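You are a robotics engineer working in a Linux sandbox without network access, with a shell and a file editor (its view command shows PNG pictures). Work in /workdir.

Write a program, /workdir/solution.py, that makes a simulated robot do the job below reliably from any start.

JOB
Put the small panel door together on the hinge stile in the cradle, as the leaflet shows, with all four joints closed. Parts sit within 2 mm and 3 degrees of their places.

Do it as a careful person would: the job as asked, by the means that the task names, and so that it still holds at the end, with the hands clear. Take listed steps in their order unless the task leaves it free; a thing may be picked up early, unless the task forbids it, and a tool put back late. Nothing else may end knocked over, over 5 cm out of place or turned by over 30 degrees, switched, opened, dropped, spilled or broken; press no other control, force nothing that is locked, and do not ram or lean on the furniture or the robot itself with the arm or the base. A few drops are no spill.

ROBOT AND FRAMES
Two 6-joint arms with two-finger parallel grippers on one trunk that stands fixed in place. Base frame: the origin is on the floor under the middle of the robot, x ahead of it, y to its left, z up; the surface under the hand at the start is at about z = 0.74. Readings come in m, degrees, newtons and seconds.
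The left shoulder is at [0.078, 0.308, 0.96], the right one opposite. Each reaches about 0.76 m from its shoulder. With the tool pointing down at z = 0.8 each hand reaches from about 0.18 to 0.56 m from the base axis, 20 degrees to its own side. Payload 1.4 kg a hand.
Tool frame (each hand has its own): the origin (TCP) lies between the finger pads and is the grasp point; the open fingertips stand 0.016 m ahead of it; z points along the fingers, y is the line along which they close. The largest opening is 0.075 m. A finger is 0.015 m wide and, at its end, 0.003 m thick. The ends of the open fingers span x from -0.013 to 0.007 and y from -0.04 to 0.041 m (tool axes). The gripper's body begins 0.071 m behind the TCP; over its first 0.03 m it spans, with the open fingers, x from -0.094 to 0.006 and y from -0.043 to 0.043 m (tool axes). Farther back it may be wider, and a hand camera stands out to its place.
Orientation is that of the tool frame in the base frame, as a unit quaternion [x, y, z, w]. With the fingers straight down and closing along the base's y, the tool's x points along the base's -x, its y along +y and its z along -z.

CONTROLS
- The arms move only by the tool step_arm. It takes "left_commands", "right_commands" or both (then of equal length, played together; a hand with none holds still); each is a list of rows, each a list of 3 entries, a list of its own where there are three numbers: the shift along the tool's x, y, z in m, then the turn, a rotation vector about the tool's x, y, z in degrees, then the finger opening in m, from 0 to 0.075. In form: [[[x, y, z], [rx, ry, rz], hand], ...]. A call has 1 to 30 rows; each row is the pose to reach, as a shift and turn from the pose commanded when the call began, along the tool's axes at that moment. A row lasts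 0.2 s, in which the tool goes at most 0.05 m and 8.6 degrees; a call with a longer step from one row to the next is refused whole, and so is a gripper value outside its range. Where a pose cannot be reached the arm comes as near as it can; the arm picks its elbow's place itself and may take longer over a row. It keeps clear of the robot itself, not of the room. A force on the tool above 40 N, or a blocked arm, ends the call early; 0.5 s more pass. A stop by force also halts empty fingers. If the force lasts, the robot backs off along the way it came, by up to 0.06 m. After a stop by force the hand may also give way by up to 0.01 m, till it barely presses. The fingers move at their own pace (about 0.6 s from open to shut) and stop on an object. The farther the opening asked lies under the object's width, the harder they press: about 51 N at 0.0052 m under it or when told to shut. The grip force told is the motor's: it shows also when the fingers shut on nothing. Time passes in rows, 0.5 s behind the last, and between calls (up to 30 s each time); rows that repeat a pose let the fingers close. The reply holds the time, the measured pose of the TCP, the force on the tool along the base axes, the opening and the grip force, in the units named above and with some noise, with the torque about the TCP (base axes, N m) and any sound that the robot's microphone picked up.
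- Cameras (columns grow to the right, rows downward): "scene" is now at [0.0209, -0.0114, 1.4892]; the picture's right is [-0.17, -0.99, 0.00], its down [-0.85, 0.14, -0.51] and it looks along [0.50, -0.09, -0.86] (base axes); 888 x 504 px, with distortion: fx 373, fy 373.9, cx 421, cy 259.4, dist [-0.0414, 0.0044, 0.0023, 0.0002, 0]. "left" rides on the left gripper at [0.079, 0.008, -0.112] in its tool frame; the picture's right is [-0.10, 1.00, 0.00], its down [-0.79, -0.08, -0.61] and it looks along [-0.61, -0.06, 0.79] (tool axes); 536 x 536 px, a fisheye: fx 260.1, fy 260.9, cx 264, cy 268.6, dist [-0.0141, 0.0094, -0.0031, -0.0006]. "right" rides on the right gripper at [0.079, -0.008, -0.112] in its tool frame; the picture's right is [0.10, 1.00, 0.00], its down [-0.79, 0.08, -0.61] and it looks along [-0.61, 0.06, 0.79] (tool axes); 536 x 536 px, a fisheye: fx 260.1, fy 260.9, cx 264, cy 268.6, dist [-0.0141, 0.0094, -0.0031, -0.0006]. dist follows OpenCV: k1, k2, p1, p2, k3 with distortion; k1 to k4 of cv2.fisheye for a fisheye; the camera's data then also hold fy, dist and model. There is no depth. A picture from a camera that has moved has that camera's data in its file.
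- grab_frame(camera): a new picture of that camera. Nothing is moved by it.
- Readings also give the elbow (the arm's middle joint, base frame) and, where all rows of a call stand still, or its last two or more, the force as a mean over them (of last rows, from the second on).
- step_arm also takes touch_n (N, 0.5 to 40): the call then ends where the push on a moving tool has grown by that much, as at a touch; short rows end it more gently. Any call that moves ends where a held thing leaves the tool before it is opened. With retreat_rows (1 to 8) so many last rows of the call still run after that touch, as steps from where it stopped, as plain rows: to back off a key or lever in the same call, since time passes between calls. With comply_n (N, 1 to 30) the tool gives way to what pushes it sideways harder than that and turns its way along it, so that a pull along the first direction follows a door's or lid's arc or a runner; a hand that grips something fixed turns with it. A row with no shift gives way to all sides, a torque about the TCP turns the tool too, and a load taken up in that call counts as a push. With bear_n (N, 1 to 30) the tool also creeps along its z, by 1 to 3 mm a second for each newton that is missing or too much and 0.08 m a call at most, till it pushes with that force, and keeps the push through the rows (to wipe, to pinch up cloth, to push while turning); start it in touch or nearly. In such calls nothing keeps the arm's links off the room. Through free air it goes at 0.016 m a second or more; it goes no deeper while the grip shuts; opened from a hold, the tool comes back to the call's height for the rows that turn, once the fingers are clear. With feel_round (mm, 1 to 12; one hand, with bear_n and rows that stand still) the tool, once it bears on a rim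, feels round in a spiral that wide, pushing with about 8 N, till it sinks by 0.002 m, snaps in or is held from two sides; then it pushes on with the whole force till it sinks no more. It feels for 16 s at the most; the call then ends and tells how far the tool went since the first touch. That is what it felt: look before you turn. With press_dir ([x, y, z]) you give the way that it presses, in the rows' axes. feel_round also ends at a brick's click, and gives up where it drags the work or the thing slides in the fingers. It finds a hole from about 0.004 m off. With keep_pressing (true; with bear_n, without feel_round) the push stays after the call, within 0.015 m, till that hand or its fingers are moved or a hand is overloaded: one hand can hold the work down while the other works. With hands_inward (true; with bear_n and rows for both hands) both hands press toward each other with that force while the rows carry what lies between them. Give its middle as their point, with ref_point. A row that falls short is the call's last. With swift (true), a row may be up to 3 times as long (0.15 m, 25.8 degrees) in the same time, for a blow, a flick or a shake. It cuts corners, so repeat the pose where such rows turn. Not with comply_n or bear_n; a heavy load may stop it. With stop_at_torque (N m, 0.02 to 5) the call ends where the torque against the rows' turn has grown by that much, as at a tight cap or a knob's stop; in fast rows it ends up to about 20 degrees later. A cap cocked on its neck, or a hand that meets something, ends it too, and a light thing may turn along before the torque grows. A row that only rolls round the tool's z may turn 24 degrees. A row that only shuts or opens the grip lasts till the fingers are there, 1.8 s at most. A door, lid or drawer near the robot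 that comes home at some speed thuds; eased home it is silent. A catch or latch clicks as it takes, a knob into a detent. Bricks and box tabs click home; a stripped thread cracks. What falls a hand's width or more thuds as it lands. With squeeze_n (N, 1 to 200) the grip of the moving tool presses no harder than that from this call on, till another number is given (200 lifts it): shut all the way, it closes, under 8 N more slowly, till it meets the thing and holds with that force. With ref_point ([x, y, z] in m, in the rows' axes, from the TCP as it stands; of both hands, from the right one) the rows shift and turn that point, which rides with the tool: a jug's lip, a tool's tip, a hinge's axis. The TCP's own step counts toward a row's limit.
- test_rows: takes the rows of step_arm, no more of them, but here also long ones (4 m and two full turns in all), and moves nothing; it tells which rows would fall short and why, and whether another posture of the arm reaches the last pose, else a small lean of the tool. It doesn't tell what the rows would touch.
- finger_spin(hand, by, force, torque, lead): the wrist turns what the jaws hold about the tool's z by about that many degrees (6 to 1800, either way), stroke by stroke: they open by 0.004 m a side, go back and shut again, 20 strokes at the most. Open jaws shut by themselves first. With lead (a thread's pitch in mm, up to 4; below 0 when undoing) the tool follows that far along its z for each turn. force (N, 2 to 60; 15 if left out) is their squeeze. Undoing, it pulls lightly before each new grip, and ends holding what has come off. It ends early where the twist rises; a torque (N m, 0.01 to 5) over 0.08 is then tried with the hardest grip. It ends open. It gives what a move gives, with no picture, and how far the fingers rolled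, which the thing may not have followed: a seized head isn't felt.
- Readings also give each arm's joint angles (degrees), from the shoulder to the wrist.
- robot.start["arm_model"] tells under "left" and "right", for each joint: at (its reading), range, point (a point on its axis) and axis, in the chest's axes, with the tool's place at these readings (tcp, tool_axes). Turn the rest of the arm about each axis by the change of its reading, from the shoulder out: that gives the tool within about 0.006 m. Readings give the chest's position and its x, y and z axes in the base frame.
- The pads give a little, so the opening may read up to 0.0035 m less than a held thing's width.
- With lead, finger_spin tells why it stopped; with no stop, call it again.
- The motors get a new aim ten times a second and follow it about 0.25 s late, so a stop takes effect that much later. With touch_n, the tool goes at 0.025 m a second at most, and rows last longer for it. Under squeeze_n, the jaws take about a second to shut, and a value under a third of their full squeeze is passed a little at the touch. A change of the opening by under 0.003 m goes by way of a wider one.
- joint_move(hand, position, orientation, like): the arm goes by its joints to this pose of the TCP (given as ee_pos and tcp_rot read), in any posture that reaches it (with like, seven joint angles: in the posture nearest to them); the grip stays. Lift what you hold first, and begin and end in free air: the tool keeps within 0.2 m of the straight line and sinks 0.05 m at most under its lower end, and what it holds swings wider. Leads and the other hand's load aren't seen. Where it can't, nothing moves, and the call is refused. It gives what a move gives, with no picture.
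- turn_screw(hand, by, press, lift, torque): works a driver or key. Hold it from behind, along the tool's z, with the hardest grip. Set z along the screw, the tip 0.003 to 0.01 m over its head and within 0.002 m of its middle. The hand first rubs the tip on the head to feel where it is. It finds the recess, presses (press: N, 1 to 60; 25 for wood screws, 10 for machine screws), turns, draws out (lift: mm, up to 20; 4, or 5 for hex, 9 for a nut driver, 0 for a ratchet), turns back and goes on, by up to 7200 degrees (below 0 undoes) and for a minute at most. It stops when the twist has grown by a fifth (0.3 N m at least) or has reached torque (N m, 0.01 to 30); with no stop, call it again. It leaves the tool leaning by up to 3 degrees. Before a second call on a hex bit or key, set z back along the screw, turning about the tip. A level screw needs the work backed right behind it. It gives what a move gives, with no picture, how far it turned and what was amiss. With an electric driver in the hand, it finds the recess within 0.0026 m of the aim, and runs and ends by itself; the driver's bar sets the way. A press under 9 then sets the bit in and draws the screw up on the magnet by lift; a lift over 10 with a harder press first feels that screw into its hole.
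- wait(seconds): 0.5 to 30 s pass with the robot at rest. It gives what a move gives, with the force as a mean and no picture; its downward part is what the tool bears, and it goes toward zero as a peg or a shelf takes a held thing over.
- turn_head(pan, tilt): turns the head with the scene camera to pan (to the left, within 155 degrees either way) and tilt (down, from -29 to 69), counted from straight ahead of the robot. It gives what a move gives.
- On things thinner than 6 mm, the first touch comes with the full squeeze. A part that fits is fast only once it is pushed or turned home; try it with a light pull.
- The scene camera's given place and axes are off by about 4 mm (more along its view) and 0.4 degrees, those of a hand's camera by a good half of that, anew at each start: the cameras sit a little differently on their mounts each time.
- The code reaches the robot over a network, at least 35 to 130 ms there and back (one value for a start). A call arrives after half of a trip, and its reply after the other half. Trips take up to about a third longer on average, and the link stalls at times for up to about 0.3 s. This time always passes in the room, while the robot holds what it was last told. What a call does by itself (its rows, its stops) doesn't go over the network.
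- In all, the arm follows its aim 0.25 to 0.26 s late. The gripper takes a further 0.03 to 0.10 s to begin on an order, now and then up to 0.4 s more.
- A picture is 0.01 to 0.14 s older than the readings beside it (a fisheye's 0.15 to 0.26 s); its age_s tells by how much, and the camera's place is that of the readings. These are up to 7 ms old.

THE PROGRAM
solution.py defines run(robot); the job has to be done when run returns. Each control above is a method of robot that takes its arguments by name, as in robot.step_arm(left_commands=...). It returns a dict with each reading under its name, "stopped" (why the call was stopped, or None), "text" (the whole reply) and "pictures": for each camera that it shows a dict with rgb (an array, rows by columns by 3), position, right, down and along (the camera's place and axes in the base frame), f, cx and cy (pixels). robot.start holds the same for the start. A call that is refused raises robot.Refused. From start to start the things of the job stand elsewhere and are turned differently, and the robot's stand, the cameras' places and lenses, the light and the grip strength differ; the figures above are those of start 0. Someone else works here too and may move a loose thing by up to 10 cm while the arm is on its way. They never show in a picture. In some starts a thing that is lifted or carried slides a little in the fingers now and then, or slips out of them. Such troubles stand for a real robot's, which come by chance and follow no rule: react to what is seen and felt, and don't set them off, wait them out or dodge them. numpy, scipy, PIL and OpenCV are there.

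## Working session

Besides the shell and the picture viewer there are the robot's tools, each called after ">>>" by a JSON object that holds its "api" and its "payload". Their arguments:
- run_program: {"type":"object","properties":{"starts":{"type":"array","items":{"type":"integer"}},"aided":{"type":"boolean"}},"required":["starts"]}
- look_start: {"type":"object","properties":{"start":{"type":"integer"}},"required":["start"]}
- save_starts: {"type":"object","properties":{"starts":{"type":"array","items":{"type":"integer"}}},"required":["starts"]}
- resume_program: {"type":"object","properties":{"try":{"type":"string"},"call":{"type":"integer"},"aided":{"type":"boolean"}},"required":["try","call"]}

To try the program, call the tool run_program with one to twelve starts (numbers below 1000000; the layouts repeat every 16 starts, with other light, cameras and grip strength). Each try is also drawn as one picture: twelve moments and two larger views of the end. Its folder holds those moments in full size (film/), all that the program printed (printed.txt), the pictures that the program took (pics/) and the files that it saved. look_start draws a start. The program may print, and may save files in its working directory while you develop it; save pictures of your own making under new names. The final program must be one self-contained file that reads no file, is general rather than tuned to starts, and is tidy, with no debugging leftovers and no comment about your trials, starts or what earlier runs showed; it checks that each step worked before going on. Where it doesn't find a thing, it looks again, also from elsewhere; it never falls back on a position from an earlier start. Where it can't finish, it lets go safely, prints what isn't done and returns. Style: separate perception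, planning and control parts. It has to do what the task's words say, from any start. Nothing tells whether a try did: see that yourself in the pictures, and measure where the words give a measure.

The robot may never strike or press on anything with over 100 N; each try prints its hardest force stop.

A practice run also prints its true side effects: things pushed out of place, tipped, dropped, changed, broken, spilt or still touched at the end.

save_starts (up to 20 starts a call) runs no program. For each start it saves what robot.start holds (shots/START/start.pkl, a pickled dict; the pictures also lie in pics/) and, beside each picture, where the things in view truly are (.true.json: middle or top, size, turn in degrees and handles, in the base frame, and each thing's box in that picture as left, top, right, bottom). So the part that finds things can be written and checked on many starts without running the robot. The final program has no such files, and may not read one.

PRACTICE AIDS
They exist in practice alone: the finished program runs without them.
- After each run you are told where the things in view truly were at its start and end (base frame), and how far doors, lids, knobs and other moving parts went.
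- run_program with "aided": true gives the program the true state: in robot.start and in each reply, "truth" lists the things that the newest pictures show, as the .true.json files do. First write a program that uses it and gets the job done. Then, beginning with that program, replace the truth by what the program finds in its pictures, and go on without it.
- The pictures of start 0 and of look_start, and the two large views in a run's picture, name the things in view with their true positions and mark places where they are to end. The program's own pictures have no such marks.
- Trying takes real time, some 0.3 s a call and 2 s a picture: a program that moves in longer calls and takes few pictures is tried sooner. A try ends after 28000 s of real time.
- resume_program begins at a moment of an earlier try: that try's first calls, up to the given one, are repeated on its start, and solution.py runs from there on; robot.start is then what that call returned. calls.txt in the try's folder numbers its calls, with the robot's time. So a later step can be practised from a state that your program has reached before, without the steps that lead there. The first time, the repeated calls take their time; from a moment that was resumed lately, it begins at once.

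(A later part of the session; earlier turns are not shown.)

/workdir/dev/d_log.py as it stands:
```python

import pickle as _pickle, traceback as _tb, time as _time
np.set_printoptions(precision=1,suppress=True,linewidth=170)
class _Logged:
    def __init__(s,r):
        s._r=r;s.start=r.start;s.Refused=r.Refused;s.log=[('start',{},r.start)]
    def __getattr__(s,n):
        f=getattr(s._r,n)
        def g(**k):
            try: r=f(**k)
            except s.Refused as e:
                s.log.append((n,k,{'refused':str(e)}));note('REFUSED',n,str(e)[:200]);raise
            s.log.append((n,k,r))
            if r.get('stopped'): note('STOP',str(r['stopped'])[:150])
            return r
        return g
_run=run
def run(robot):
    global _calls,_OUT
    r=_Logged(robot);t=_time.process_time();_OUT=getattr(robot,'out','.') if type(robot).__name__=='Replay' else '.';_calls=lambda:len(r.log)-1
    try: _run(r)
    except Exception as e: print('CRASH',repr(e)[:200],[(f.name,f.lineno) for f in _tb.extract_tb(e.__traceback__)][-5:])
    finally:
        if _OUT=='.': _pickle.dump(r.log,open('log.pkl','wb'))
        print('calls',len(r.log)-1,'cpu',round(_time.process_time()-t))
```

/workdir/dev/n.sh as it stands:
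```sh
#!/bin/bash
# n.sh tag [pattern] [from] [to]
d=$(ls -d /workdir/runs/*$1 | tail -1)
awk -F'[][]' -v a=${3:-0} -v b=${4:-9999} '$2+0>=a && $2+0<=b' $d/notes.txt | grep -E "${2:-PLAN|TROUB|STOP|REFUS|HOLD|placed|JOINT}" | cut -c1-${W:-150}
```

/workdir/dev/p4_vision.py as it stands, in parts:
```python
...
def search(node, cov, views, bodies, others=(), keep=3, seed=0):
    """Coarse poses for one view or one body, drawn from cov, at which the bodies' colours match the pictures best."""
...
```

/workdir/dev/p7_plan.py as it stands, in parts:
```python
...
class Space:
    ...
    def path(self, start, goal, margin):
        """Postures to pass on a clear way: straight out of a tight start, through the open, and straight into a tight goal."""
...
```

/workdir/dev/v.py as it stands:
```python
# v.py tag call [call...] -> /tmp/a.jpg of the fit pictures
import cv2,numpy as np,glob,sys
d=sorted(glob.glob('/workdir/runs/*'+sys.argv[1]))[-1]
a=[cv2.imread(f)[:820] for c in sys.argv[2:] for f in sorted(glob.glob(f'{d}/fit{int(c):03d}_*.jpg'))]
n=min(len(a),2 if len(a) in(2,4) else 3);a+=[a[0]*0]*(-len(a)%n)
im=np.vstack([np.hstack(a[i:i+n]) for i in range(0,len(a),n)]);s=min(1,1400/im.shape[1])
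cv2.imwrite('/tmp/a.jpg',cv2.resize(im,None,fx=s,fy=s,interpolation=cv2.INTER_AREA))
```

View /tmp/a.jpg

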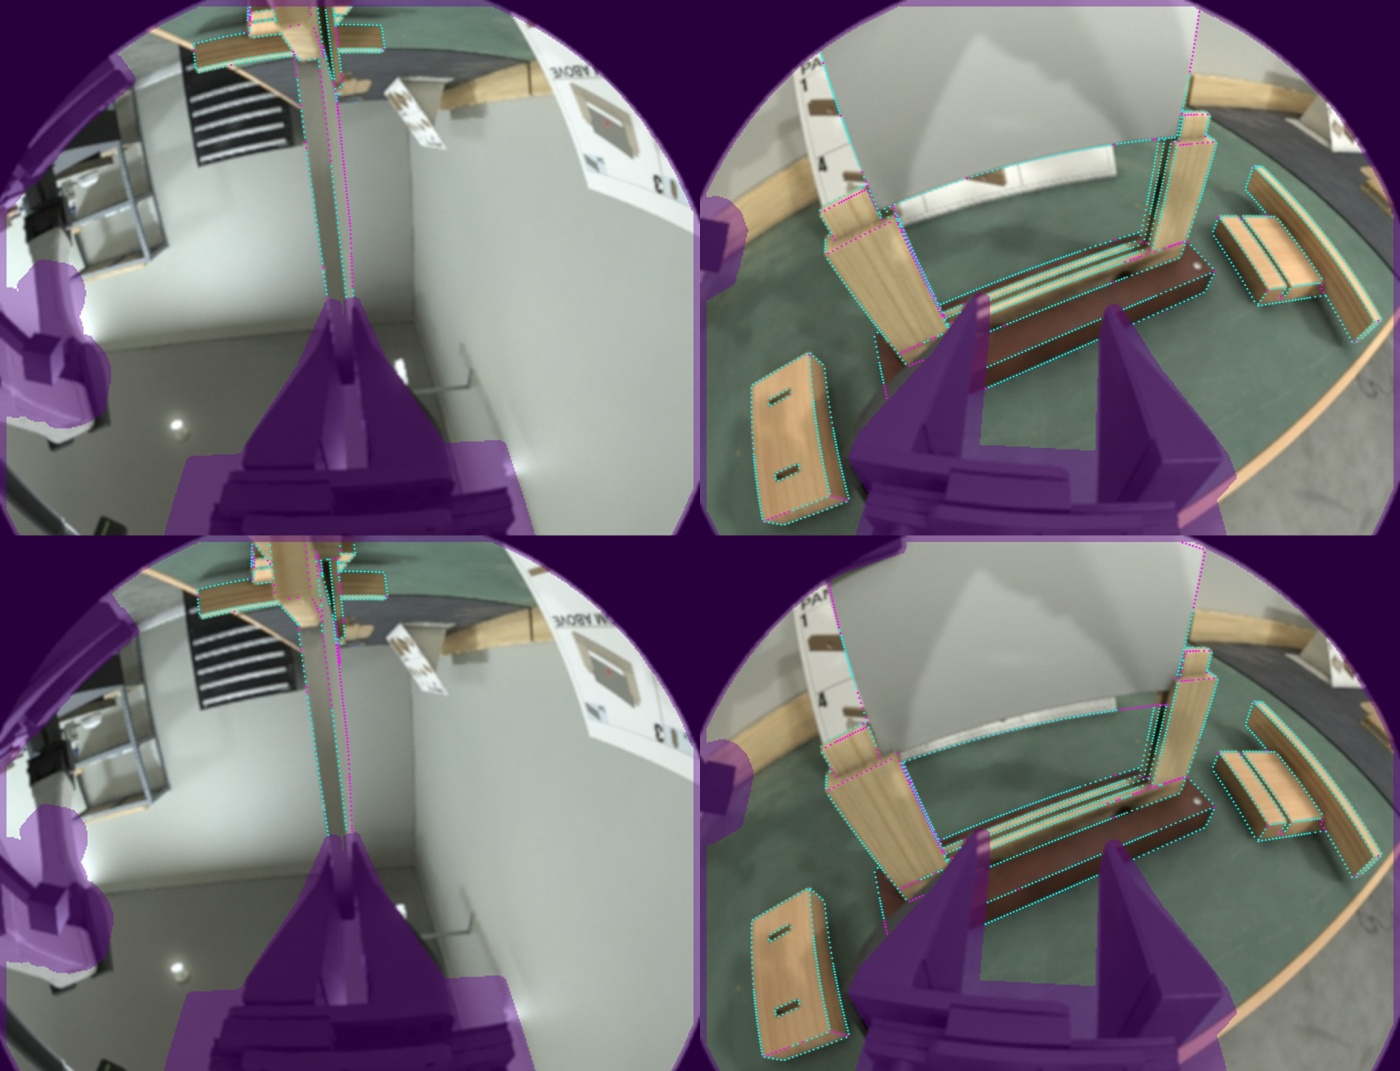

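```bash
cd /workdir/dev; sed -n '/^class Edges/,$p' p4_vision.py
```

```text
class Edges:
    """The edge points of one body that a view should show, and what is to be expected across each."""

    def __init__(self, view, body, bodies, spacing=4.0, masked=True):
        self.view, self.body = view, body
        shape, R, eye = body.shape, body.T[:3, :3], view.T[:3, 3]
        points = apply(body.T, shape.points)
        sight = eye - points
        sight /= np.linalg.norm(sight, axis=1, keepdims=True)
        n1, n2 = shape.n1 @ R.T, shape.n2 @ R.T
        f1, f2 = (n1 * sight).sum(1), (n2 * sight).sum(1)
        pixels = view.project(points)
        tangent = view.project(points + 1.5 * MM * shape.along @ R.T) - pixels
        pitch = np.linalg.norm(tangent, axis=1) + 1e-6
        stride = 2 ** np.round(np.log2(np.maximum(spacing / pitch, 1))).astype(int)
        keep = (shape.order % stride == 0) & (pitch > 0.25) & np.where(shape.convex, np.maximum(f1, f2), np.minimum(f1, f2)).clip(0).astype(bool)
        if masked:
            keep &= sample(view.free, pixels) > 0.99
        keep[keep] = view.unhidden((points + 0.15 * MM * (n1 + n2))[keep], bodies)
        self.index = np.flatnonzero(keep)
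        self.local, self.pixels, self.material = shape.points[keep], pixels[keep], shape.material[keep]
        self.tangent = tangent[keep] / pitch[keep, None]
        self.normal = self.tangent[:, ::-1] * [1, -1]
        points, n1, n2, convex = points[keep], n1[keep], n2[keep], shape.convex[keep]

        def across(direction):
            return np.sign(((view.project(points + 0.1 * MM * direction) - self.pixels) * self.normal).sum(1))

        self.dark = across(shape.dark[keep] @ R.T) * shape.dark[keep].any(1)
        outline = ~convex | (np.minimum(f1, f2)[keep] <= 0.03)
        self.outward = across(np.where(convex[:, None], n1 + n2, -n1)) * outline * (self.dark == 0)

    def __len__(self):
        return len(self.local)

    def measure(self, reach):
        """Finds, within reach pixels across each edge point, the strongest steps of colour."""
        view = self.view
        offsets = np.arange(-reach - 2, reach + 2.01, 0.5)
        across = self.pixels[:, None] + offsets[:, None] * self.normal[:, None]
        strip = across[:, :, None] + np.array([-1.4, 0, 1.4])[:, None] * self.tangent[:, None, None]
        colour = sample(view.colour, strip).mean(2)
        step = colour[:, 3:-1] - colour[:, 1:-3] + 0.6 * (colour[:, 4:] - colour[:, :-4])
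        size = np.sqrt((step ** 2) @ np.array([1, 2.5, 1.5], np.float32))
        peak = (size[:, 1:-1] > size[:, :-2]) & (size[:, 1:-1] >= size[:, 2:])
        bend = np.minimum(size[:, :-2] - 2 * size[:, 1:-1] + size[:, 2:], -1e-6)
        place = offsets[3:-3] + 0.25 * np.clip((size[:, :-2] - size[:, 2:]) / bend, -1, 1)
        contrast = size[:, 1:-1] / (colour[:, 3:-3, 0] + 30)
        strength = contrast ** 2 / (contrast ** 2 + 0.2 ** 2)
        kind = np.take_along_axis(sample(view.maps, across), self.material[:, None, None], 2)[..., 0]
        leaving = (kind[:, :-6] - kind[:, 6:]) * self.outward[:, None]
        leaving = np.where(self.material[:, None] == WHITE, np.maximum(leaving, 0), leaving)
        inner = np.where(self.outward[:, None] > 0, kind[:, :-6], kind[:, 6:])
        factor = np.where(self.outward[:, None] != 0, np.clip(0.15 + 0.35 * inner + 0.5 * leaving, 0.02, 1),
                          0.1 + 0.4 * np.minimum(kind[:, :-6], kind[:, 6:]))
        darker = -step[:, 1:-1, 0] * self.dark[:, None]
        factor = np.where(self.dark[:, None] != 0, np.where(darker > 0, 0.9, 0.02), factor)
        self.strength = strength * factor * peak * (sample(view.free, across[:, 3:-3]) > 0.99)
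        best = np.argsort(-self.strength, axis=1)[:, :4]
        self.strength, self.place = np.take_along_axis(self.strength, best, 1), np.take_along_axis(place, best, 1)

    def residuals(self, width):
        """Distance to the likeliest step across each point, and how far it can be trusted."""
        points = apply(self.body.T, self.local)
        gap = self.place - ((self.view.project(points) - self.pixels) * self.normal).sum(1)[:, None]
        weight = self.strength * np.exp(-0.5 * (gap / width) ** 2)
        best = weight.argmax(1)[:, None]
        return points, np.take_along_axis(gap, best, 1)[:, 0], np.take_along_axis(weight, best, 1)[:, 0]

    def gradient(self, points):
        """Pixels across the edge per metre that a point moves along the base axes."""
        here = self.view.project(points)
        return np.stack([((self.view.project(points + 1e-5 * e) - here) * self.normal).sum(1) for e in np.eye(3)], 1) / 1e-5

    def support(self):
        """Mean agreement of the outline and the slot rims with the picture, from 0 to 1."""
        telling = (self.outward != 0) | (self.dark != 0)
        return float(self.residuals(0.8)[2][telling].mean()) if telling.any() else 0.0


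class Fit:
    """Adjusts the poses of bodies and views together until the bodies' edges match the pictures."""

    def __init__(self, views, bodies, others=()):
        self.views, self.bodies, self.all = list(views), list(bodies), list(bodies) + list(others)
        self.nodes, self.priors, self.edges = [], [], []

    def loosen(self, node, cov, T=None, base=None):
        """Lets a pose vary about T, which is given in the frame of base if there is one."""
        if node not in self.nodes:
            self.nodes.append(node)
        if T is None:
            T = node.T.copy() if base is None else inv(base.T) @ node.T
        self.priors.append((node, base, T, np.linalg.inv(cov)))
        return self

    def _columns(self, node):
        start = 6 * self.nodes.index(node)
        return slice(start, start + 6)

    def _step(self, width):
        n = 6 * len(self.nodes)
        H, g = np.zeros((n, n)), np.zeros(n)
        for edges in self.edges:
            points, gap, weight = edges.residuals(width)
            slope = edges.gradient(points)
            J = np.zeros((len(points), n))
            for node, sign in ((edges.body, 1), (edges.view, -1)):
                if node in self.nodes:
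                    J[:, self._columns(node)] = sign * np.hstack([slope, np.cross(points - node.T[:3, 3], slope)])
            weighted = J.T * weight / max(width, 0.8) ** 2
            H += weighted @ J
            g += weighted @ gap
        self.strain = 0.0
        for node, base, T, information in self.priors:
            error = difference(T if base is None else base.T @ T, node.T)
            J = np.zeros((6, n))
            J[:, self._columns(node)] = np.eye(6)
            if base in self.nodes:
                lever = skew(node.T[:3, 3] - base.T[:3, 3])
                J[:, self._columns(base)] = -np.block([[np.eye(3), -lever], [np.zeros((3, 3)), np.eye(3)]])
            H += J.T @ information @ J
            g += J.T @ information @ error
            self.strain += error @ information @ error
        self.cov = np.linalg.inv(H)
        for node, d in zip(self.nodes, (self.cov @ g).reshape(-1, 6)):
            node.T = nudged(node.T, d)

    def solve(self, widths=(3, 2, 1.2, 0.8)):
        for width in widths:
            self.edges = [e for v in self.views for b in self.bodies if len(e := Edges(v, b, self.all))]
            for edges in self.edges:
                edges.measure(np.ceil(2.5 * width))
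            for _ in range(4):
                self._step(width)
        return self

    def support(self, body=None, view=None):
        """Agreement with the pictures, from 0 to 1, and the number of edge points it rests on."""
        chosen = [e for e in self.edges if body in (None, e.body) and view in (None, e.view)]
        counts = [np.count_nonzero((e.outward != 0) | (e.dark != 0)) for e in chosen]
        return sum(e.support() * n for e, n in zip(chosen, counts)) / max(sum(counts), 1), sum(counts)

    def worth(self):
        """How much of the pictures is explained, less what that strains the expectations."""
        support, count = self.support()
        return support * count - 0.3 * self.strain

    def weakest(self, body):
        """The least agreement with any picture that shows enough of the body; the panel's pale edges count for more."""
        supports = [support for support, count in (self.support(body, view) for view in self.views) if count > 25]
        return float(min(supports, default=1.0)) * (1.6 if body.shape is PANEL else 1)

    def covariance(self, node):
        return self.cov[self._columns(node), self._columns(node)]


def search(node, cov, views, bodies, others=(), keep=3, seed=0):
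    """Coarse poses for one view or one body, drawn from cov, at which the bodies' colours match the pictures best."""
    random, origin = np.random.default_rng(seed), node.T[:3, 3]
    root, sets = np.linalg.cholesky(cov), []
    for view, body in itertools.product(views, bodies):
        edges = Edges(view, body, [*bodies, *others], spacing=7.0, masked=False)
        rim = edges.outward != 0
        if rim.any():
            sets.append((view, apply(body.T, edges.local[rim]), (edges.normal * edges.outward[:, None])[rim], edges.material[rim]))
    if not sets:
        return [node.T.copy()]
    blurred = {}

    def score(draws, blur):
        d = draws @ root.T
        moves = np.tile(np.eye(4), (len(d), 1, 1))
        moves[:, :3, :3] = Rotation.from_rotvec(d[:, 3:]).as_matrix()
        moves[:, :3, 3] = origin + d[:, :3] - moves[:, :3, :3] @ origin
        if node in views:
            moves = np.linalg.inv(moves)
        total = -0.15 * (draws ** 2).sum(1)
        for view, points, outward, material in sets:
            pixels = view.image_of(place(inv(view.T) @ moves, points).astype(np.float32))
            if (view, blur) not in blurred:
                blurred[view, blur] = cv2.GaussianBlur(np.dstack([(view.maps - 0.4) * view.free[..., None], view.light]), (0, 0), blur)
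            inner, outer = (sample(blurred[view, blur], pixels + np.float32(s * blur * outward)) for s in (-1.2, 1.2))
            fits = (inner - 0.8 * outer)[:, np.arange(len(points)), material]
            if (material == WHITE).all():
                fits = np.maximum(fits, inner[..., WHITE] * 1.8 * np.tanh(6 * np.abs(inner - outer)[..., 3]) * sample(view.free, pixels))
            total = total + fits.sum(1)
        return total

    draws = np.vstack([np.zeros(6), random.normal(size=(900, 6)) * random.uniform(0.4, 1.3, (900, 1))])
    for blur, scale, survivors in ((5.0, 0.35, 16), (3.0, 0.2, 12), (3.0, 0.1, 10), (1.6, 0.06, 10), (1.6, 0.03, 10)):
        best = draws[np.argsort(-score(draws, blur))[:survivors]]
        draws = np.vstack([best, np.repeat(best, 25, 0) + scale * random.normal(size=(25 * survivors, 6))])
    found = []
    for draw in draws[np.argsort(-score(draws, 1.6))[:60]]:
        if len(found) < keep and all(np.linalg.norm(draw - other) > 0.3 for other in found):
            found.append(draw)
    return [nudged(node.T, root @ draw) for draw in found]


def align(node, cov, views, bodies, others, mean=None):
    """Moves a view or a body to the best fit that starts from its own pose or a searched one. Returns that fit's worth."""
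    def fitted(start):
        node.T = start
        fit = Fit(views, bodies, others).loosen(node, cov, expected if mean is None else mean).solve((3, 1.5))
        return fit.worth(), node.T, fit.support()[0]

    expected = node.T
    trials = [fitted(expected)]
    if trials[0][2] < 0.5 or np.trace(cov[:3, :3]) > (9 * MM) ** 2:
        node.T = expected
        trials += [fitted(start) for start in search(node, cov, views, bodies, others, keep=2)]
    worth, node.T, _ = max(trials, key=lambda trial: trial[0])
    return worth
```

```bash
cd /workdir/dev; W=210 ./n.sh 048_start340 'feet|station|AGAIN|watcher|in hand' 313 413 | tr -s ' ' | sed 's/F \[.*\] est/est/'; cat replay.py | head -50
```

```text
[331] in hand [ 0.5 -1. -0.3 0.3 -0.1 -0.5] est-true [1. 0.6 2.4] tilt 1
[336] watcher [ 116.1 -189.2 71.5] own [-1. 0. 0.]
[338] feet [-20.7 -0.1 179. -23.2 0.4 147.1] tilt [-0.8 9.2 0.2] est-true [-0.1 1.1 1.3] tilt 9
[342] feet [ 0.1 0. 143. 0.1 -1.6 142.8] tilt [-0.4 0.1 -0.5] est-true [-0.8 1.7 1.9] tilt 0
[345] feet [ 13.2 -1.6 144.9 12.9 -12. 148.4] tilt [ 0.3 -1. -3. ] est-true [12. -5. 3.6] tilt 0
[348] feet [ -6.4 1.3 145.3 -6.5 2.1 139.2] tilt [-0.1 1.7 0.2] est-true [10.4 -4.1 3.2] tilt 3
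[352] feet [ -5.2 0.3 148.3 -5.2 0.3 147.4] tilt [0.3 0.3 0. ] est-true [ 5.1 -2.9 2.8] tilt 1
[352] station [131. 131.]
[355] feet [ -0.6 5.2 140.8 -0.6 6.6 142.6] tilt [ 1.7 -0.5 0.4] est-true [ 4.9 -3. 2.7] tilt 2
[359] feet [ 0.3 1. 129. 0.3 0.9 129.5] tilt [-0.4 -0.1 -0. ] est-true [ 5.2 -1.6 3.3] tilt 1
[359] station [126. 122.]
[362] feet [ 0.1 -0.9 122.1 0.1 -0.1 118. ] tilt [-0.3 1.2 0.2] est-true [ 8.4 -2.1 3.1] tilt 3
[362] station [120. 112.]
[365] feet [ 0.9 -1.3 119.6 0.7 -0.3 111. ] tilt [-0.5 2.4 0.3] est-true [ 9.4 -3.2 3.3] tilt 4
[365] station [110. 108.]
[368] feet [ 1.6 3.4 118.1 1.6 1.7 117.4] tilt [ 1.6 0.2 -0.5] est-true [ 5.8 -2.1 2.7] tilt 3
[372] feet [ 0.8 3. 118. 0.8 2.6 117.3] tilt [ 1.1 0.2 -0.1] est-true [ 6. -2.4 2.6] tilt 2
[376] feet [ 0.8 3.7 118.1 0.8 3.9 116.7] tilt [1.5 0.4 0.1] est-true [ 6.3 -2.8 2.4] tilt 2
[379] feet [ 0.9 -1.5 121.6 0.9 -1.1 119.2] tilt [-0.3 0.7 0.1] est-true [ 6.6 -3. 3.4] tilt 2
[383] feet [ 0.9 3.7 118.1 0.9 2.6 117.5] tilt [ 1.5 0.2 -0.3] est-true [ 6.1 -2.5 2.8] tilt 2
[387] feet [ 1.1 3.2 118.2 1.1 3.4 117. ] tilt [1.4 0.3 0.1] est-true [ 6.5 -3.2 2.6] tilt 3
[391] feet [ -4.7 2. 118.6 -4.7 1.3 114.7] tilt [ 0.9 1.1 -0.2] est-true [ 0.5 -2.2 2.7] tilt 3
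[391] AGAIN
[394] feet [ 6.2 1.3 147.2 6.1 -0.8 141.8] tilt [ 1.3 1.5 -0.6] est-true [11.8 -4.2 3.5] tilt 3
[398] feet [ -5.3 0.3 144.7 -5.3 0.7 143.6] tilt [-0.5 0.3 0.1] est-true [ 6. -2. 3.2] tilt 1
[402] feet [ -1.4 0.1 143.9 -1.4 1.4 144.1] tilt [ 0. -0. 0.4] est-true [ 5.5 -2.2 3. ] tilt 1
[406] feet [ -0.1 -1.6 145.5 -0.1 -3.3 144.8] tilt [-0.1 0.2 -0.5] est-true [ 6.1 -4.4 4.2] tilt 1
[409] feet [ -0.4 -0.1 144.5 -0.4 0.9 144.5] tilt [-0.2 -0. 0.3] est-true [ 5.6 -3.4 3.5] tilt 1
[409] station [131. 131.]
[412] feet [ -5.1 4.6 140.9 -5.2 11. 140.3] tilt [1.7 0.2 1.8] est-true [0.2 0. 2.6] tilt 2
[412] AGAIN
"""replay.py TAG : runs ../solution.py (dev build) on a logged try; stops where the calls differ"""
import sys,pickle,glob,os,shutil,numpy as np
class End(BaseException): pass
class Replay:
    class Refused(Exception): pass
    def __init__(s,tag,upto=10**9):
        s.log=pickle.load(open(sorted(glob.glob(f'/workdir/runs/*{tag}'))[-1]+'/log.pkl','rb'));s.start=s.log[0][2];s.i=0;s.upto=upto
        s.out='/tmp/rp';shutil.rmtree(s.out,ignore_errors=True);os.makedirs(s.out)
    def __getattr__(s,n):
        def g(**k):
            s.i+=1
            if s.i>=min(len(s.log),s.upto): raise End('end')
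            m,kw,r=s.log[s.i]
            if m!=n or kw.get('camera')!=k.get('camera'): raise End(f'diverged at {s.i}: {n} vs {m}')
            if 'refused' in r: raise s.Refused(r['refused'])
            return r
        return g
def replay(tag,upto=10**9):
    G={};exec(compile(open('/workdir/solution.py').read(),'/workdir/solution.py','exec'),G)
    try: G['run'](Replay(tag,upto))
    except End as e: print(e)
    return G
if __name__=='__main__': replay(sys.argv[1],*map(int,sys.argv[2:]))
```

```bash
cd /workdir/dev; W=210 ./n.sh 048_start340 'look|conf' 338 348 | tr -s ' '; python v.py 048_start340 342 345; cat sliptest.py | head -60; sed -n '/^class View/,/^class Edges/p' p4_vision.py
```

```text
[338] confirms panel 0.33 178 1.0
[338] look ['l', 'r'] ['[-0.6 0.8 -0.3 0.1 0.2 0. ]', '[ 0.1 -1.2 -1. -0.1 0.3 -0.1]'] ce:0.45/311 pt:0.81/28 se:0.72/56 rt:0.75/78 r1:0.45/136 r2:0.63/102 pl:0.33/178
[342] confirms panel 0.33 194 1.0
[342] look ['l', 'r'] ['[-0.9 0.9 -0.3 0. 0.3 -0.1]', '[ 0.1 -1.1 -0.6 -0.1 0.2 -0.1]'] ce:0.47/311 se:0.79/40 rt:0.76/78 r1:0.49/115 r2:0.63/102 pl:0.33/194
[345] confirms panel 0.32 257 1.0
[345] look ['l', 'r'] ['[-1. -6.4 2.2 -0.2 -0.1 -0.3]', '[-0.1 -0.8 -0.6 -0.1 0.1 -0.1]'] ce:0.46/310 se:0.90/38 rt:0.76/78 r1:0.42/135 r2:0.63/102 pl:0.32/257
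[348] confirms panel 0.3 258 1.0
[348] look ['l', 'r'] ['[-0. -2.7 -0.3 0.1 -0.1 -0.1]', '[-0.3 -0.8 -0.6 -0.1 0.1 -0.1]'] ce:0.44/310 pt:0.85/8 se:0.79/52 rt:0.76/78 r1:0.46/99 r2:0.64/100 pl:0.30/258
from dv import *
import dv
dv.note=lambda *a:None;dv.snap=lambda f:None
def hover(tag,label):
    job=state(tag,label);L=getlog(tag)
    c=max(int(l[1:l.index(']')]) for l in open(rundir(tag)+'/notes.txt') if 'CHECKPOINT '+label in l)
    pics={}
    for n,k,r in L[c-3:c+1]:
        if n=='grab_frame': pics[k['camera']]=r
    job.robot.grab_frame=lambda camera:pics[camera]
    arm=next(a for a in job.arms.values() if a.load)
    return job,arm,[arm]+[a for a in job.arms.values() if a is not arm and a.side in pics]
def cases(pattern,labels=('hover_r1','hover_r2','hover_pl','hover_se')):
    for d in sorted(glob.glob(f'/workdir/runs/{pattern}')):
        for label in labels:
            if os.path.exists(f'{d}/state_{label}.pkl'): yield os.path.basename(d),label
if __name__=='__main__':
    for tag,label in cases('017*'):
        job,arm,eyes=hover(tag,label);T=arm.load.T;out=[]
        for a in (0,8,-15):
            arm.load.T=pose(rot(EY*a*DEG))@T;arm.load.cov=spread(1.2,.8);cal={e:copy.deepcopy(e.calibration) for e in eyes}
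            f=job.sight.look(eyes);b=f.bodies[-1]
            out.append(' '.join(f'{f.support(b,v)[0]:.2f}/{f.support(b,v)[1]:3d}/{agreement(v,b,f.all):.2f}' for v in f.views)+f' {apart(arm.load.T,T)[1]/DEG:4.1f}')
            for e in eyes: e.calibration=cal[e]
        print(tag[-2:],label[-2:],' | '.join(out))
class View:
    """One picture with its camera model, its estimated pose T and maps of what each pixel may show."""

    def __init__(self, picture, table_tint=None):
        self.lens = picture
        along = unit(picture['along'])
        right = unit(picture['right'] - along * (along @ picture['right']))
        self.read = pose(np.column_stack([right, np.cross(along, right), along]), picture['position'])
        self.T = self.read.copy()
        rgb = picture['rgb'].astype(np.float32)
        self.size = np.array(rgb.shape[1::-1])
        self.free = np.zeros(rgb.shape[:2], np.float32)
        self.free[3:-3, 3:-3] = 1
        if picture['model'] == 'fisheye':
            self.free *= ndimage.binary_erosion(ndimage.binary_fill_holes(cv2.medianBlur(picture['rgb'], 5).max(-1) > 7), iterations=5)
        self.colour = rgb @ np.array([[.33, 1, .5], [.34, -1, .5], [.33, 0, -1]], np.float32)
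        soft = np.log(cv2.GaussianBlur(rgb, (0, 0), 0.7) + 3)
        tint = np.dstack([soft[..., 0] - soft[..., 1], soft[..., 2] - soft[..., 1], soft[..., 1]])
        self.tint = self._table_tint(tint) if table_tint is None else table_tint
        self.redness, blueness, light = np.moveaxis(tint - self.tint.astype(np.float32), -1, 0)
        ratio = -blueness / np.maximum(self.redness, 0.05)
        self.table = 1 - smooth_step(self.redness, 0.05, 0.11)
        red = smooth_step(self.redness, 0.28, 0.4) * (1 - smooth_step(ratio, 0.24, 0.36)) * (1 - smooth_step(light, 0.0, 0.3))
        wood = smooth_step(self.redness, 0.12, 0.22) * smooth_step(-blueness, 0.02, 0.08) * (1 - red)
        glare = np.maximum(smooth_step(rgb[..., 0], 246, 253) * smooth_step(rgb[..., 1] - rgb[..., 2], 10, 25),
                           smooth_step(light, 0.3, 0.45) * smooth_step(-blueness, 0, 0.03) * (1 - self.table))
        self.table *= 1 - glare
        white = (1 - self.table) * (1 - red) * (1 - wood) * smooth_step(light, -1.1, -0.6)
        self.light, self.blank = light, smooth_step(rgb[..., 0], 240, 252)
        self.maps = np.dstack([np.maximum(wood, glare), red, white]).astype(np.float32)

    def _table_tint(self, tint):
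        """The colour of the green bench top, against which all other colours are judged."""
        usable = tint[(self.free > 0) & (tint[..., 2] > np.log(45))]
        green = usable[:, 0] + 0.5 * usable[:, 1]
        return np.median(usable[green < np.percentile(green, 4) + 0.03], axis=0)

    def image_of(self, points):
        """Pixels of points given in the camera's own frame."""
        lens, k = self.lens, [float(k) for k in self.lens['dist']]
        x, y, z = np.moveaxis(points, -1, 0)
        if lens['model'] == 'fisheye':
            r = np.sqrt(x * x + y * y) + 1e-12
            t = np.minimum(np.arctan2(r, z), 1.6)
            s = t * (1 + t * t * (k[0] + t * t * (k[1] + t * t * (k[2] + t * t * k[3])))) / r
            u, v = x * s, y * s
        else:
            z = np.maximum(z, np.sqrt(x * x + y * y) / 2.2 + 1e-9)
            x, y = x / z, y / z
            r2 = x * x + y * y
            s = 1 + r2 * (k[0] + r2 * (k[1] + r2 * k[4]))
            u, v = x * s + 2 * k[2] * x * y + k[3] * (r2 + 2 * x * x), y * s + k[2] * (r2 + 2 * y * y) + 2 * k[3] * x * y
        return np.stack([lens['f'] * u + lens['cx'], lens['fy'] * v + lens['cy']], -1)

    def project(self, points):
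        return self.image_of((points - self.T[:3, 3]) @ self.T[:3, :3])

    def rays(self, pixels):
        """Unit directions in the base frame through the pixels."""
        lens = self.lens
        K = np.array([[lens['f'], 0, lens['cx']], [0, lens['fy'], lens['cy']], [0, 0, 1.0]])
        undistort = cv2.fisheye.undistortPoints if lens['model'] == 'fisheye' else cv2.undistortPoints
        flat = undistort(np.asarray(pixels, float).reshape(-1, 1, 2), K, np.asarray(lens['dist'], float))[:, 0]
        d = np.column_stack([flat, np.ones(len(flat))])
        return d / np.linalg.norm(d, axis=1, keepdims=True) @ self.T[:3, :3].T

    def on_plane(self, pixels, z):
        d = self.rays(pixels)
        return self.T[:3, 3] + d * ((z - self.T[2, 3]) / np.minimum(d[:, 2], -1e-3))[:, None]

    def paint(self, outlines, margin=0):
        """A mask of the convex outlines, which are given as pixels."""
        mask = np.zeros(self.free.shape, np.uint8)
        for pixels in outlines:
            cv2.fillConvexPoly(mask, cv2.convexHull(np.round(pixels * 16).astype(np.int32)), 1, shift=4)
        return cv2.dilate(mask, cv2.getStructuringElement(cv2.MORPH_ELLIPSE, (2 * margin + 1,) * 2))

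    def cover(self, outlines, margin):
        """Marks the convex outlines, given as pixels, as hidden."""
        self.free *= 1 - self.paint(outlines, margin)

    def unhidden(self, points, bodies):
        seen = np.ones(len(points), bool)
        for body in bodies:
            seen[seen] = ~body.hides(self.T[:3, 3], points[seen])
        return seen


class Edges:
```

View /tmp/a.jpg

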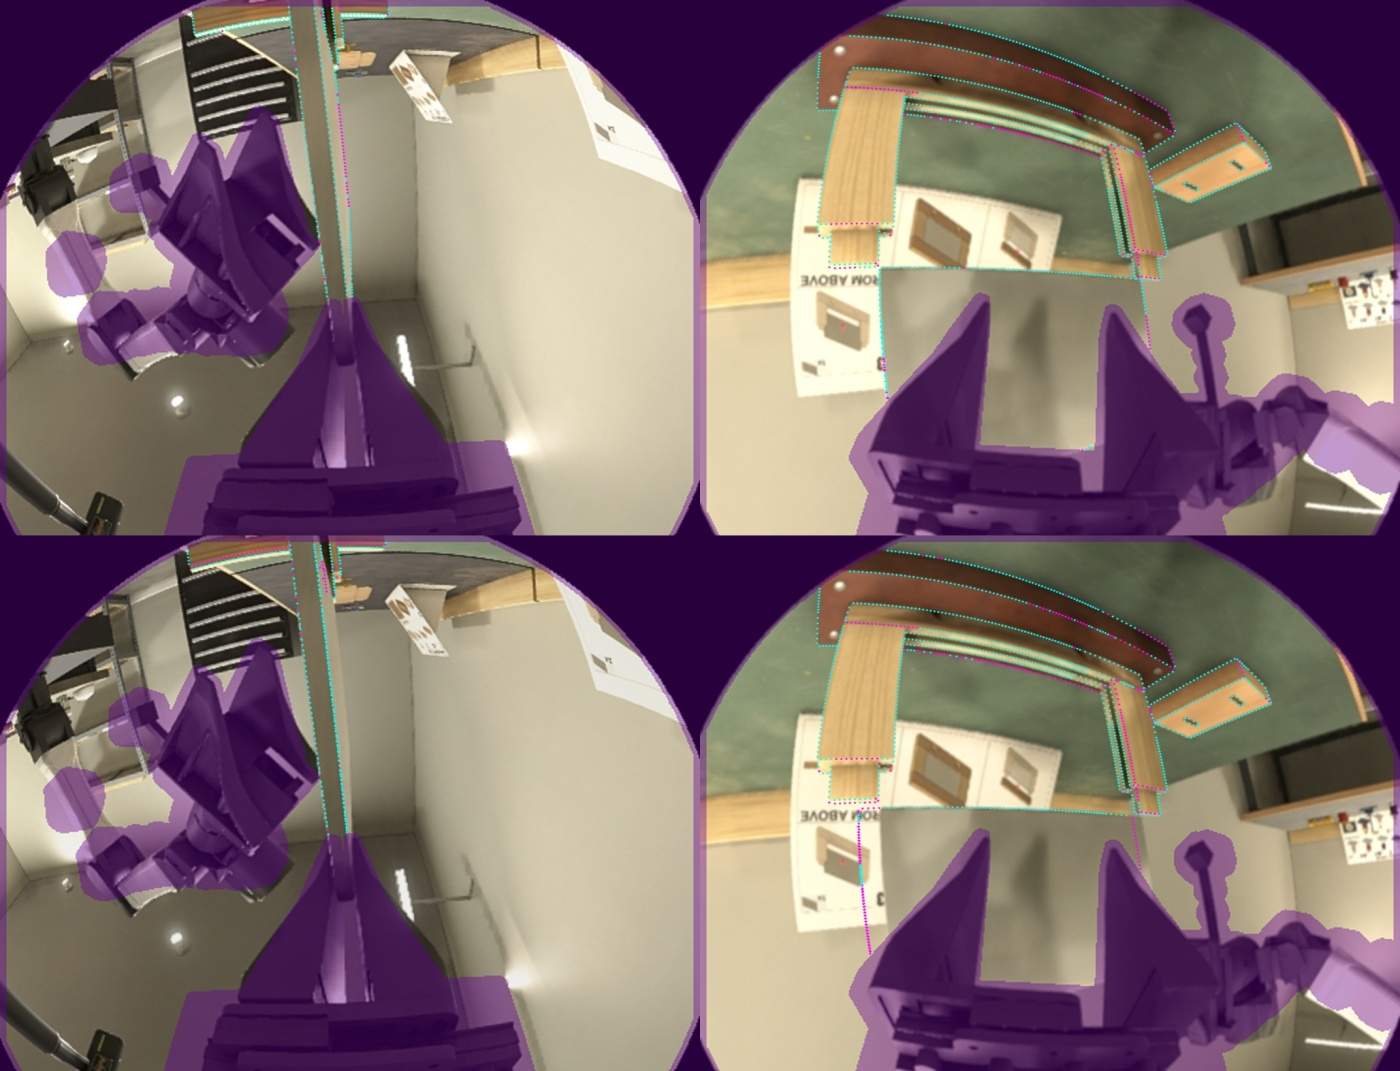

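```bash
cd /workdir/dev; cat > panstat.py <<'E'
import glob,re,numpy as np,sys,os
num=lambda s:np.array(s.split(),float)
rows=[]
for d in sorted(glob.glob('/workdir/runs/0[2-9]*_start*')):
    if not os.path.exists(d+'/notes.txt') or int(d.split('/')[-1][:3])<int(sys.argv[1]): continue
    on=False;E=[];S=[];ag=0;w=None;tilt=None
    for l in open(d+'/notes.txt'):
        if 'PLAN' in l or 'TROUBLE' in l:
            if on and E: break
            on='PLAN panel' in l and 'fit' in l
            if on: tilt=re.search(r'fit (.) \S+ z\[(.*?)\]',l);tilt=tilt[1]+tilt[2].split()[-1]
        if not on: continue
        if 'watcher' in l: w=num(re.search(r'\[([^\]]*)\] own',l[7:])[1])
        if 'AGAIN' in l: ag+=1
        if 'feet' in l and 'est-true' in l: E.append(num(re.search(r'est-true \[(.*?)\]',l)[1]))
        if w is not None and 'confirms panel' in l: S.append(float(l.split()[3]))
    if E and w is not None:
        E=np.array(E);rows.append((int(d.split('start')[1])%16,f"{d.split('/')[-1].replace('_start',':')} {tilt} el{np.degrees(np.arctan2(w[2],abs(w[1]))):.0f} s{np.median(S):.2f} n{len(E)} dev{np.abs(E-np.median(E,0)).max():.0f} ag{ag}"))
for k in range(16): print(k,' | '.join(r for i,r in rows if i==k))
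E
python panstat.py 29
```

```text
0 041:272 r-6 el-3 s0.46 n12 dev2 ag0 | 044:288 r-6 el-0 s0.45 n12 dev1 ag0 | 048:304 r-6 el4 s0.41 n14 dev1 ag0
1 031:177 r-3 el8 s0.33 n18 dev4 ag1 | 041:273 r-3 el11 s0.39 n10 dev1 ag0 | 044:289 r-3 el18 s0.38 n12 dev2 ag0
2 041:274 r-6 el5 s0.43 n10 dev4 ag0 | 044:290 r-6 el5 s0.39 n17 dev2 ag0
3 030:163 l-3 el20 s0.34 n13 dev5 ag0 | 041:275 r-3 el25 s0.42 n20 dev14 ag0 | 044:291 r-3 el26 s0.39 n11 dev1 ag0
4 031:180 l0 el5 s0.31 n13 dev4 ag0 | 034:260 l0 el6 s0.26 n13 dev1 ag0 | 041:276 l-1 el8 s0.31 n12 dev1 ag0 | 046:292 l-1 el19 s0.32 n18 dev1 ag0 | 048:308 l0 el27 s0.25 n31 dev22 ag3 | 048:324 l-1 el18 s0.29 n9 dev2 ag0 | 048:340 l-1 el21 s0.31 n35 dev7 ag3 | 048:356 l0 el-0 s0.28 n22 dev5 ag1
5 031:181 r-5 el2 s0.35 n11 dev1 ag0 | 044:293 r-4 el13 s0.43 n11 dev1 ag0
6 044:294 r-4 el10 s0.46 n15 dev3 ag0
7 031:183 l-4 el10 s0.33 n16 dev1 ag0 | 035:263 l-4 el7 s0.36 n12 dev1 ag0 | 041:279 l-4 el14 s0.32 n10 dev3 ag0 | 042:263 l-4 el1 s0.38 n9 dev1 ag0 | 044:295 r-4 el-2 s0.33 n10 dev2 ag0 | 048:311 l-4 el21 s0.37 n8 dev2 ag0
8 031:216 r-5 el2 s0.38 n16 dev2 ag0 | 041:280 r-5 el0 s0.47 n15 dev2 ag0 | 044:296 r-6 el12 s0.41 n11 dev1 ag0
9 035:185 l-1 el1 s0.31 n11 dev1 ag0 | 041:281 l-3 el4 s0.37 n12 dev4 ag0 | 043:185 l-1 el12 s0.32 n12 dev1 ag0 | 044:297 l-3 el-1 s0.30 n9 dev1 ag0 | 048:313 r-4 el13 s0.42 n8 dev1 ag0
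10 030:170 l-5 el9 s0.36 n12 dev1 ag0 | 031:186 r-5 el9 s0.46 n10 dev2 ag0 | 032:218 r-6 el-0 s0.40 n26 dev2 ag0 | 032:234 l-4 el12 s0.28 n8 dev1 ag0 | 032:250 r-5 el-3 s0.40 n12 dev3 ag0 | 041:282 r-5 el-2 s0.35 n10 dev1 ag0 | 044:298 r-5 el21 s0.43 n19 dev1 ag0 | 048:314 r-6 el7 s0.39 n17 dev2 ag0 | 048:330 r-5 el17 s0.47 n12 dev1 ag0
11 031:187 l-3 el2 s0.32 n12 dev1 ag0 | 044:299 l-3 el-1 s0.28 n11 dev2 ag0
12 030:172 l-1 el23 s0.33 n12 dev1 ag0 | 031:188 l-1 el7 s0.34 n12 dev2 ag0 | 031:204 l-1 el-3 s0.25 n12 dev5 ag0 | 032:220 l-1 el5 s0.30 n14 dev4 ag0 | 041:284 l-1 el3 s0.35 n10 dev1 ag0 | 048:300 l-1 el-1 s0.29 n11 dev1 ag0
13 
14 041:286 r-5 el2 s0.38 n10 dev1 ag0 | 048:302 r-5 el17 s0.42 n22 dev2 ag0
15 031:191 r-4 el21 s0.46 n14 dev2 ag0 | 041:287 r-4 el3 s0.37 n9 dev1 ag0 | 048:303 r-4 el26 s0.46 n13 dev2 ag0
```

```bash
cd /workdir/dev && cat build.sh && wc -l p*.py && ls bak && ls /workdir
```

```text
#!/bin/bash
# build.sh            -> final solution
# build.sh dev [x.py] -> dev solution: parts + extra files + logging wrapper
cd /workdir/dev
if [ $# -eq 0 ]; then cat $(LC_ALL=C ls p[0-9]*_*.py) | grep -v '#D$' | python -c "import sys;print(sys.stdin.read().rstrip())" > ../solution.py
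else shift; cat $(LC_ALL=C ls p[0-9]*_*.py) d_show.py "$@" d_log.py > ../solution.py; fi
python -m py_compile ../solution.py && wc -l ../solution.py; rm -rf ../__pycache__
   116 p1_geo.py
   197 p2_parts.py
   124 p3_robot.py
   321 p4_vision.py
    78 p5_calib.py
   235 p6_survey.py
   171 p6z_sight.py
   171 p7_plan.py
   550 p7z_steps.py
   121 p8_control.py
   387 p8z_hands.py
   237 p9_job.py
    19 panstat.py
    10 pantest.py
    17 pics.py
    21 plantest.py
    60 probe.py
  2835 total
c10
c11
c12
c8
c9
f1
f2
f3
dev
pics
runs
shots
solution.py
start0
```

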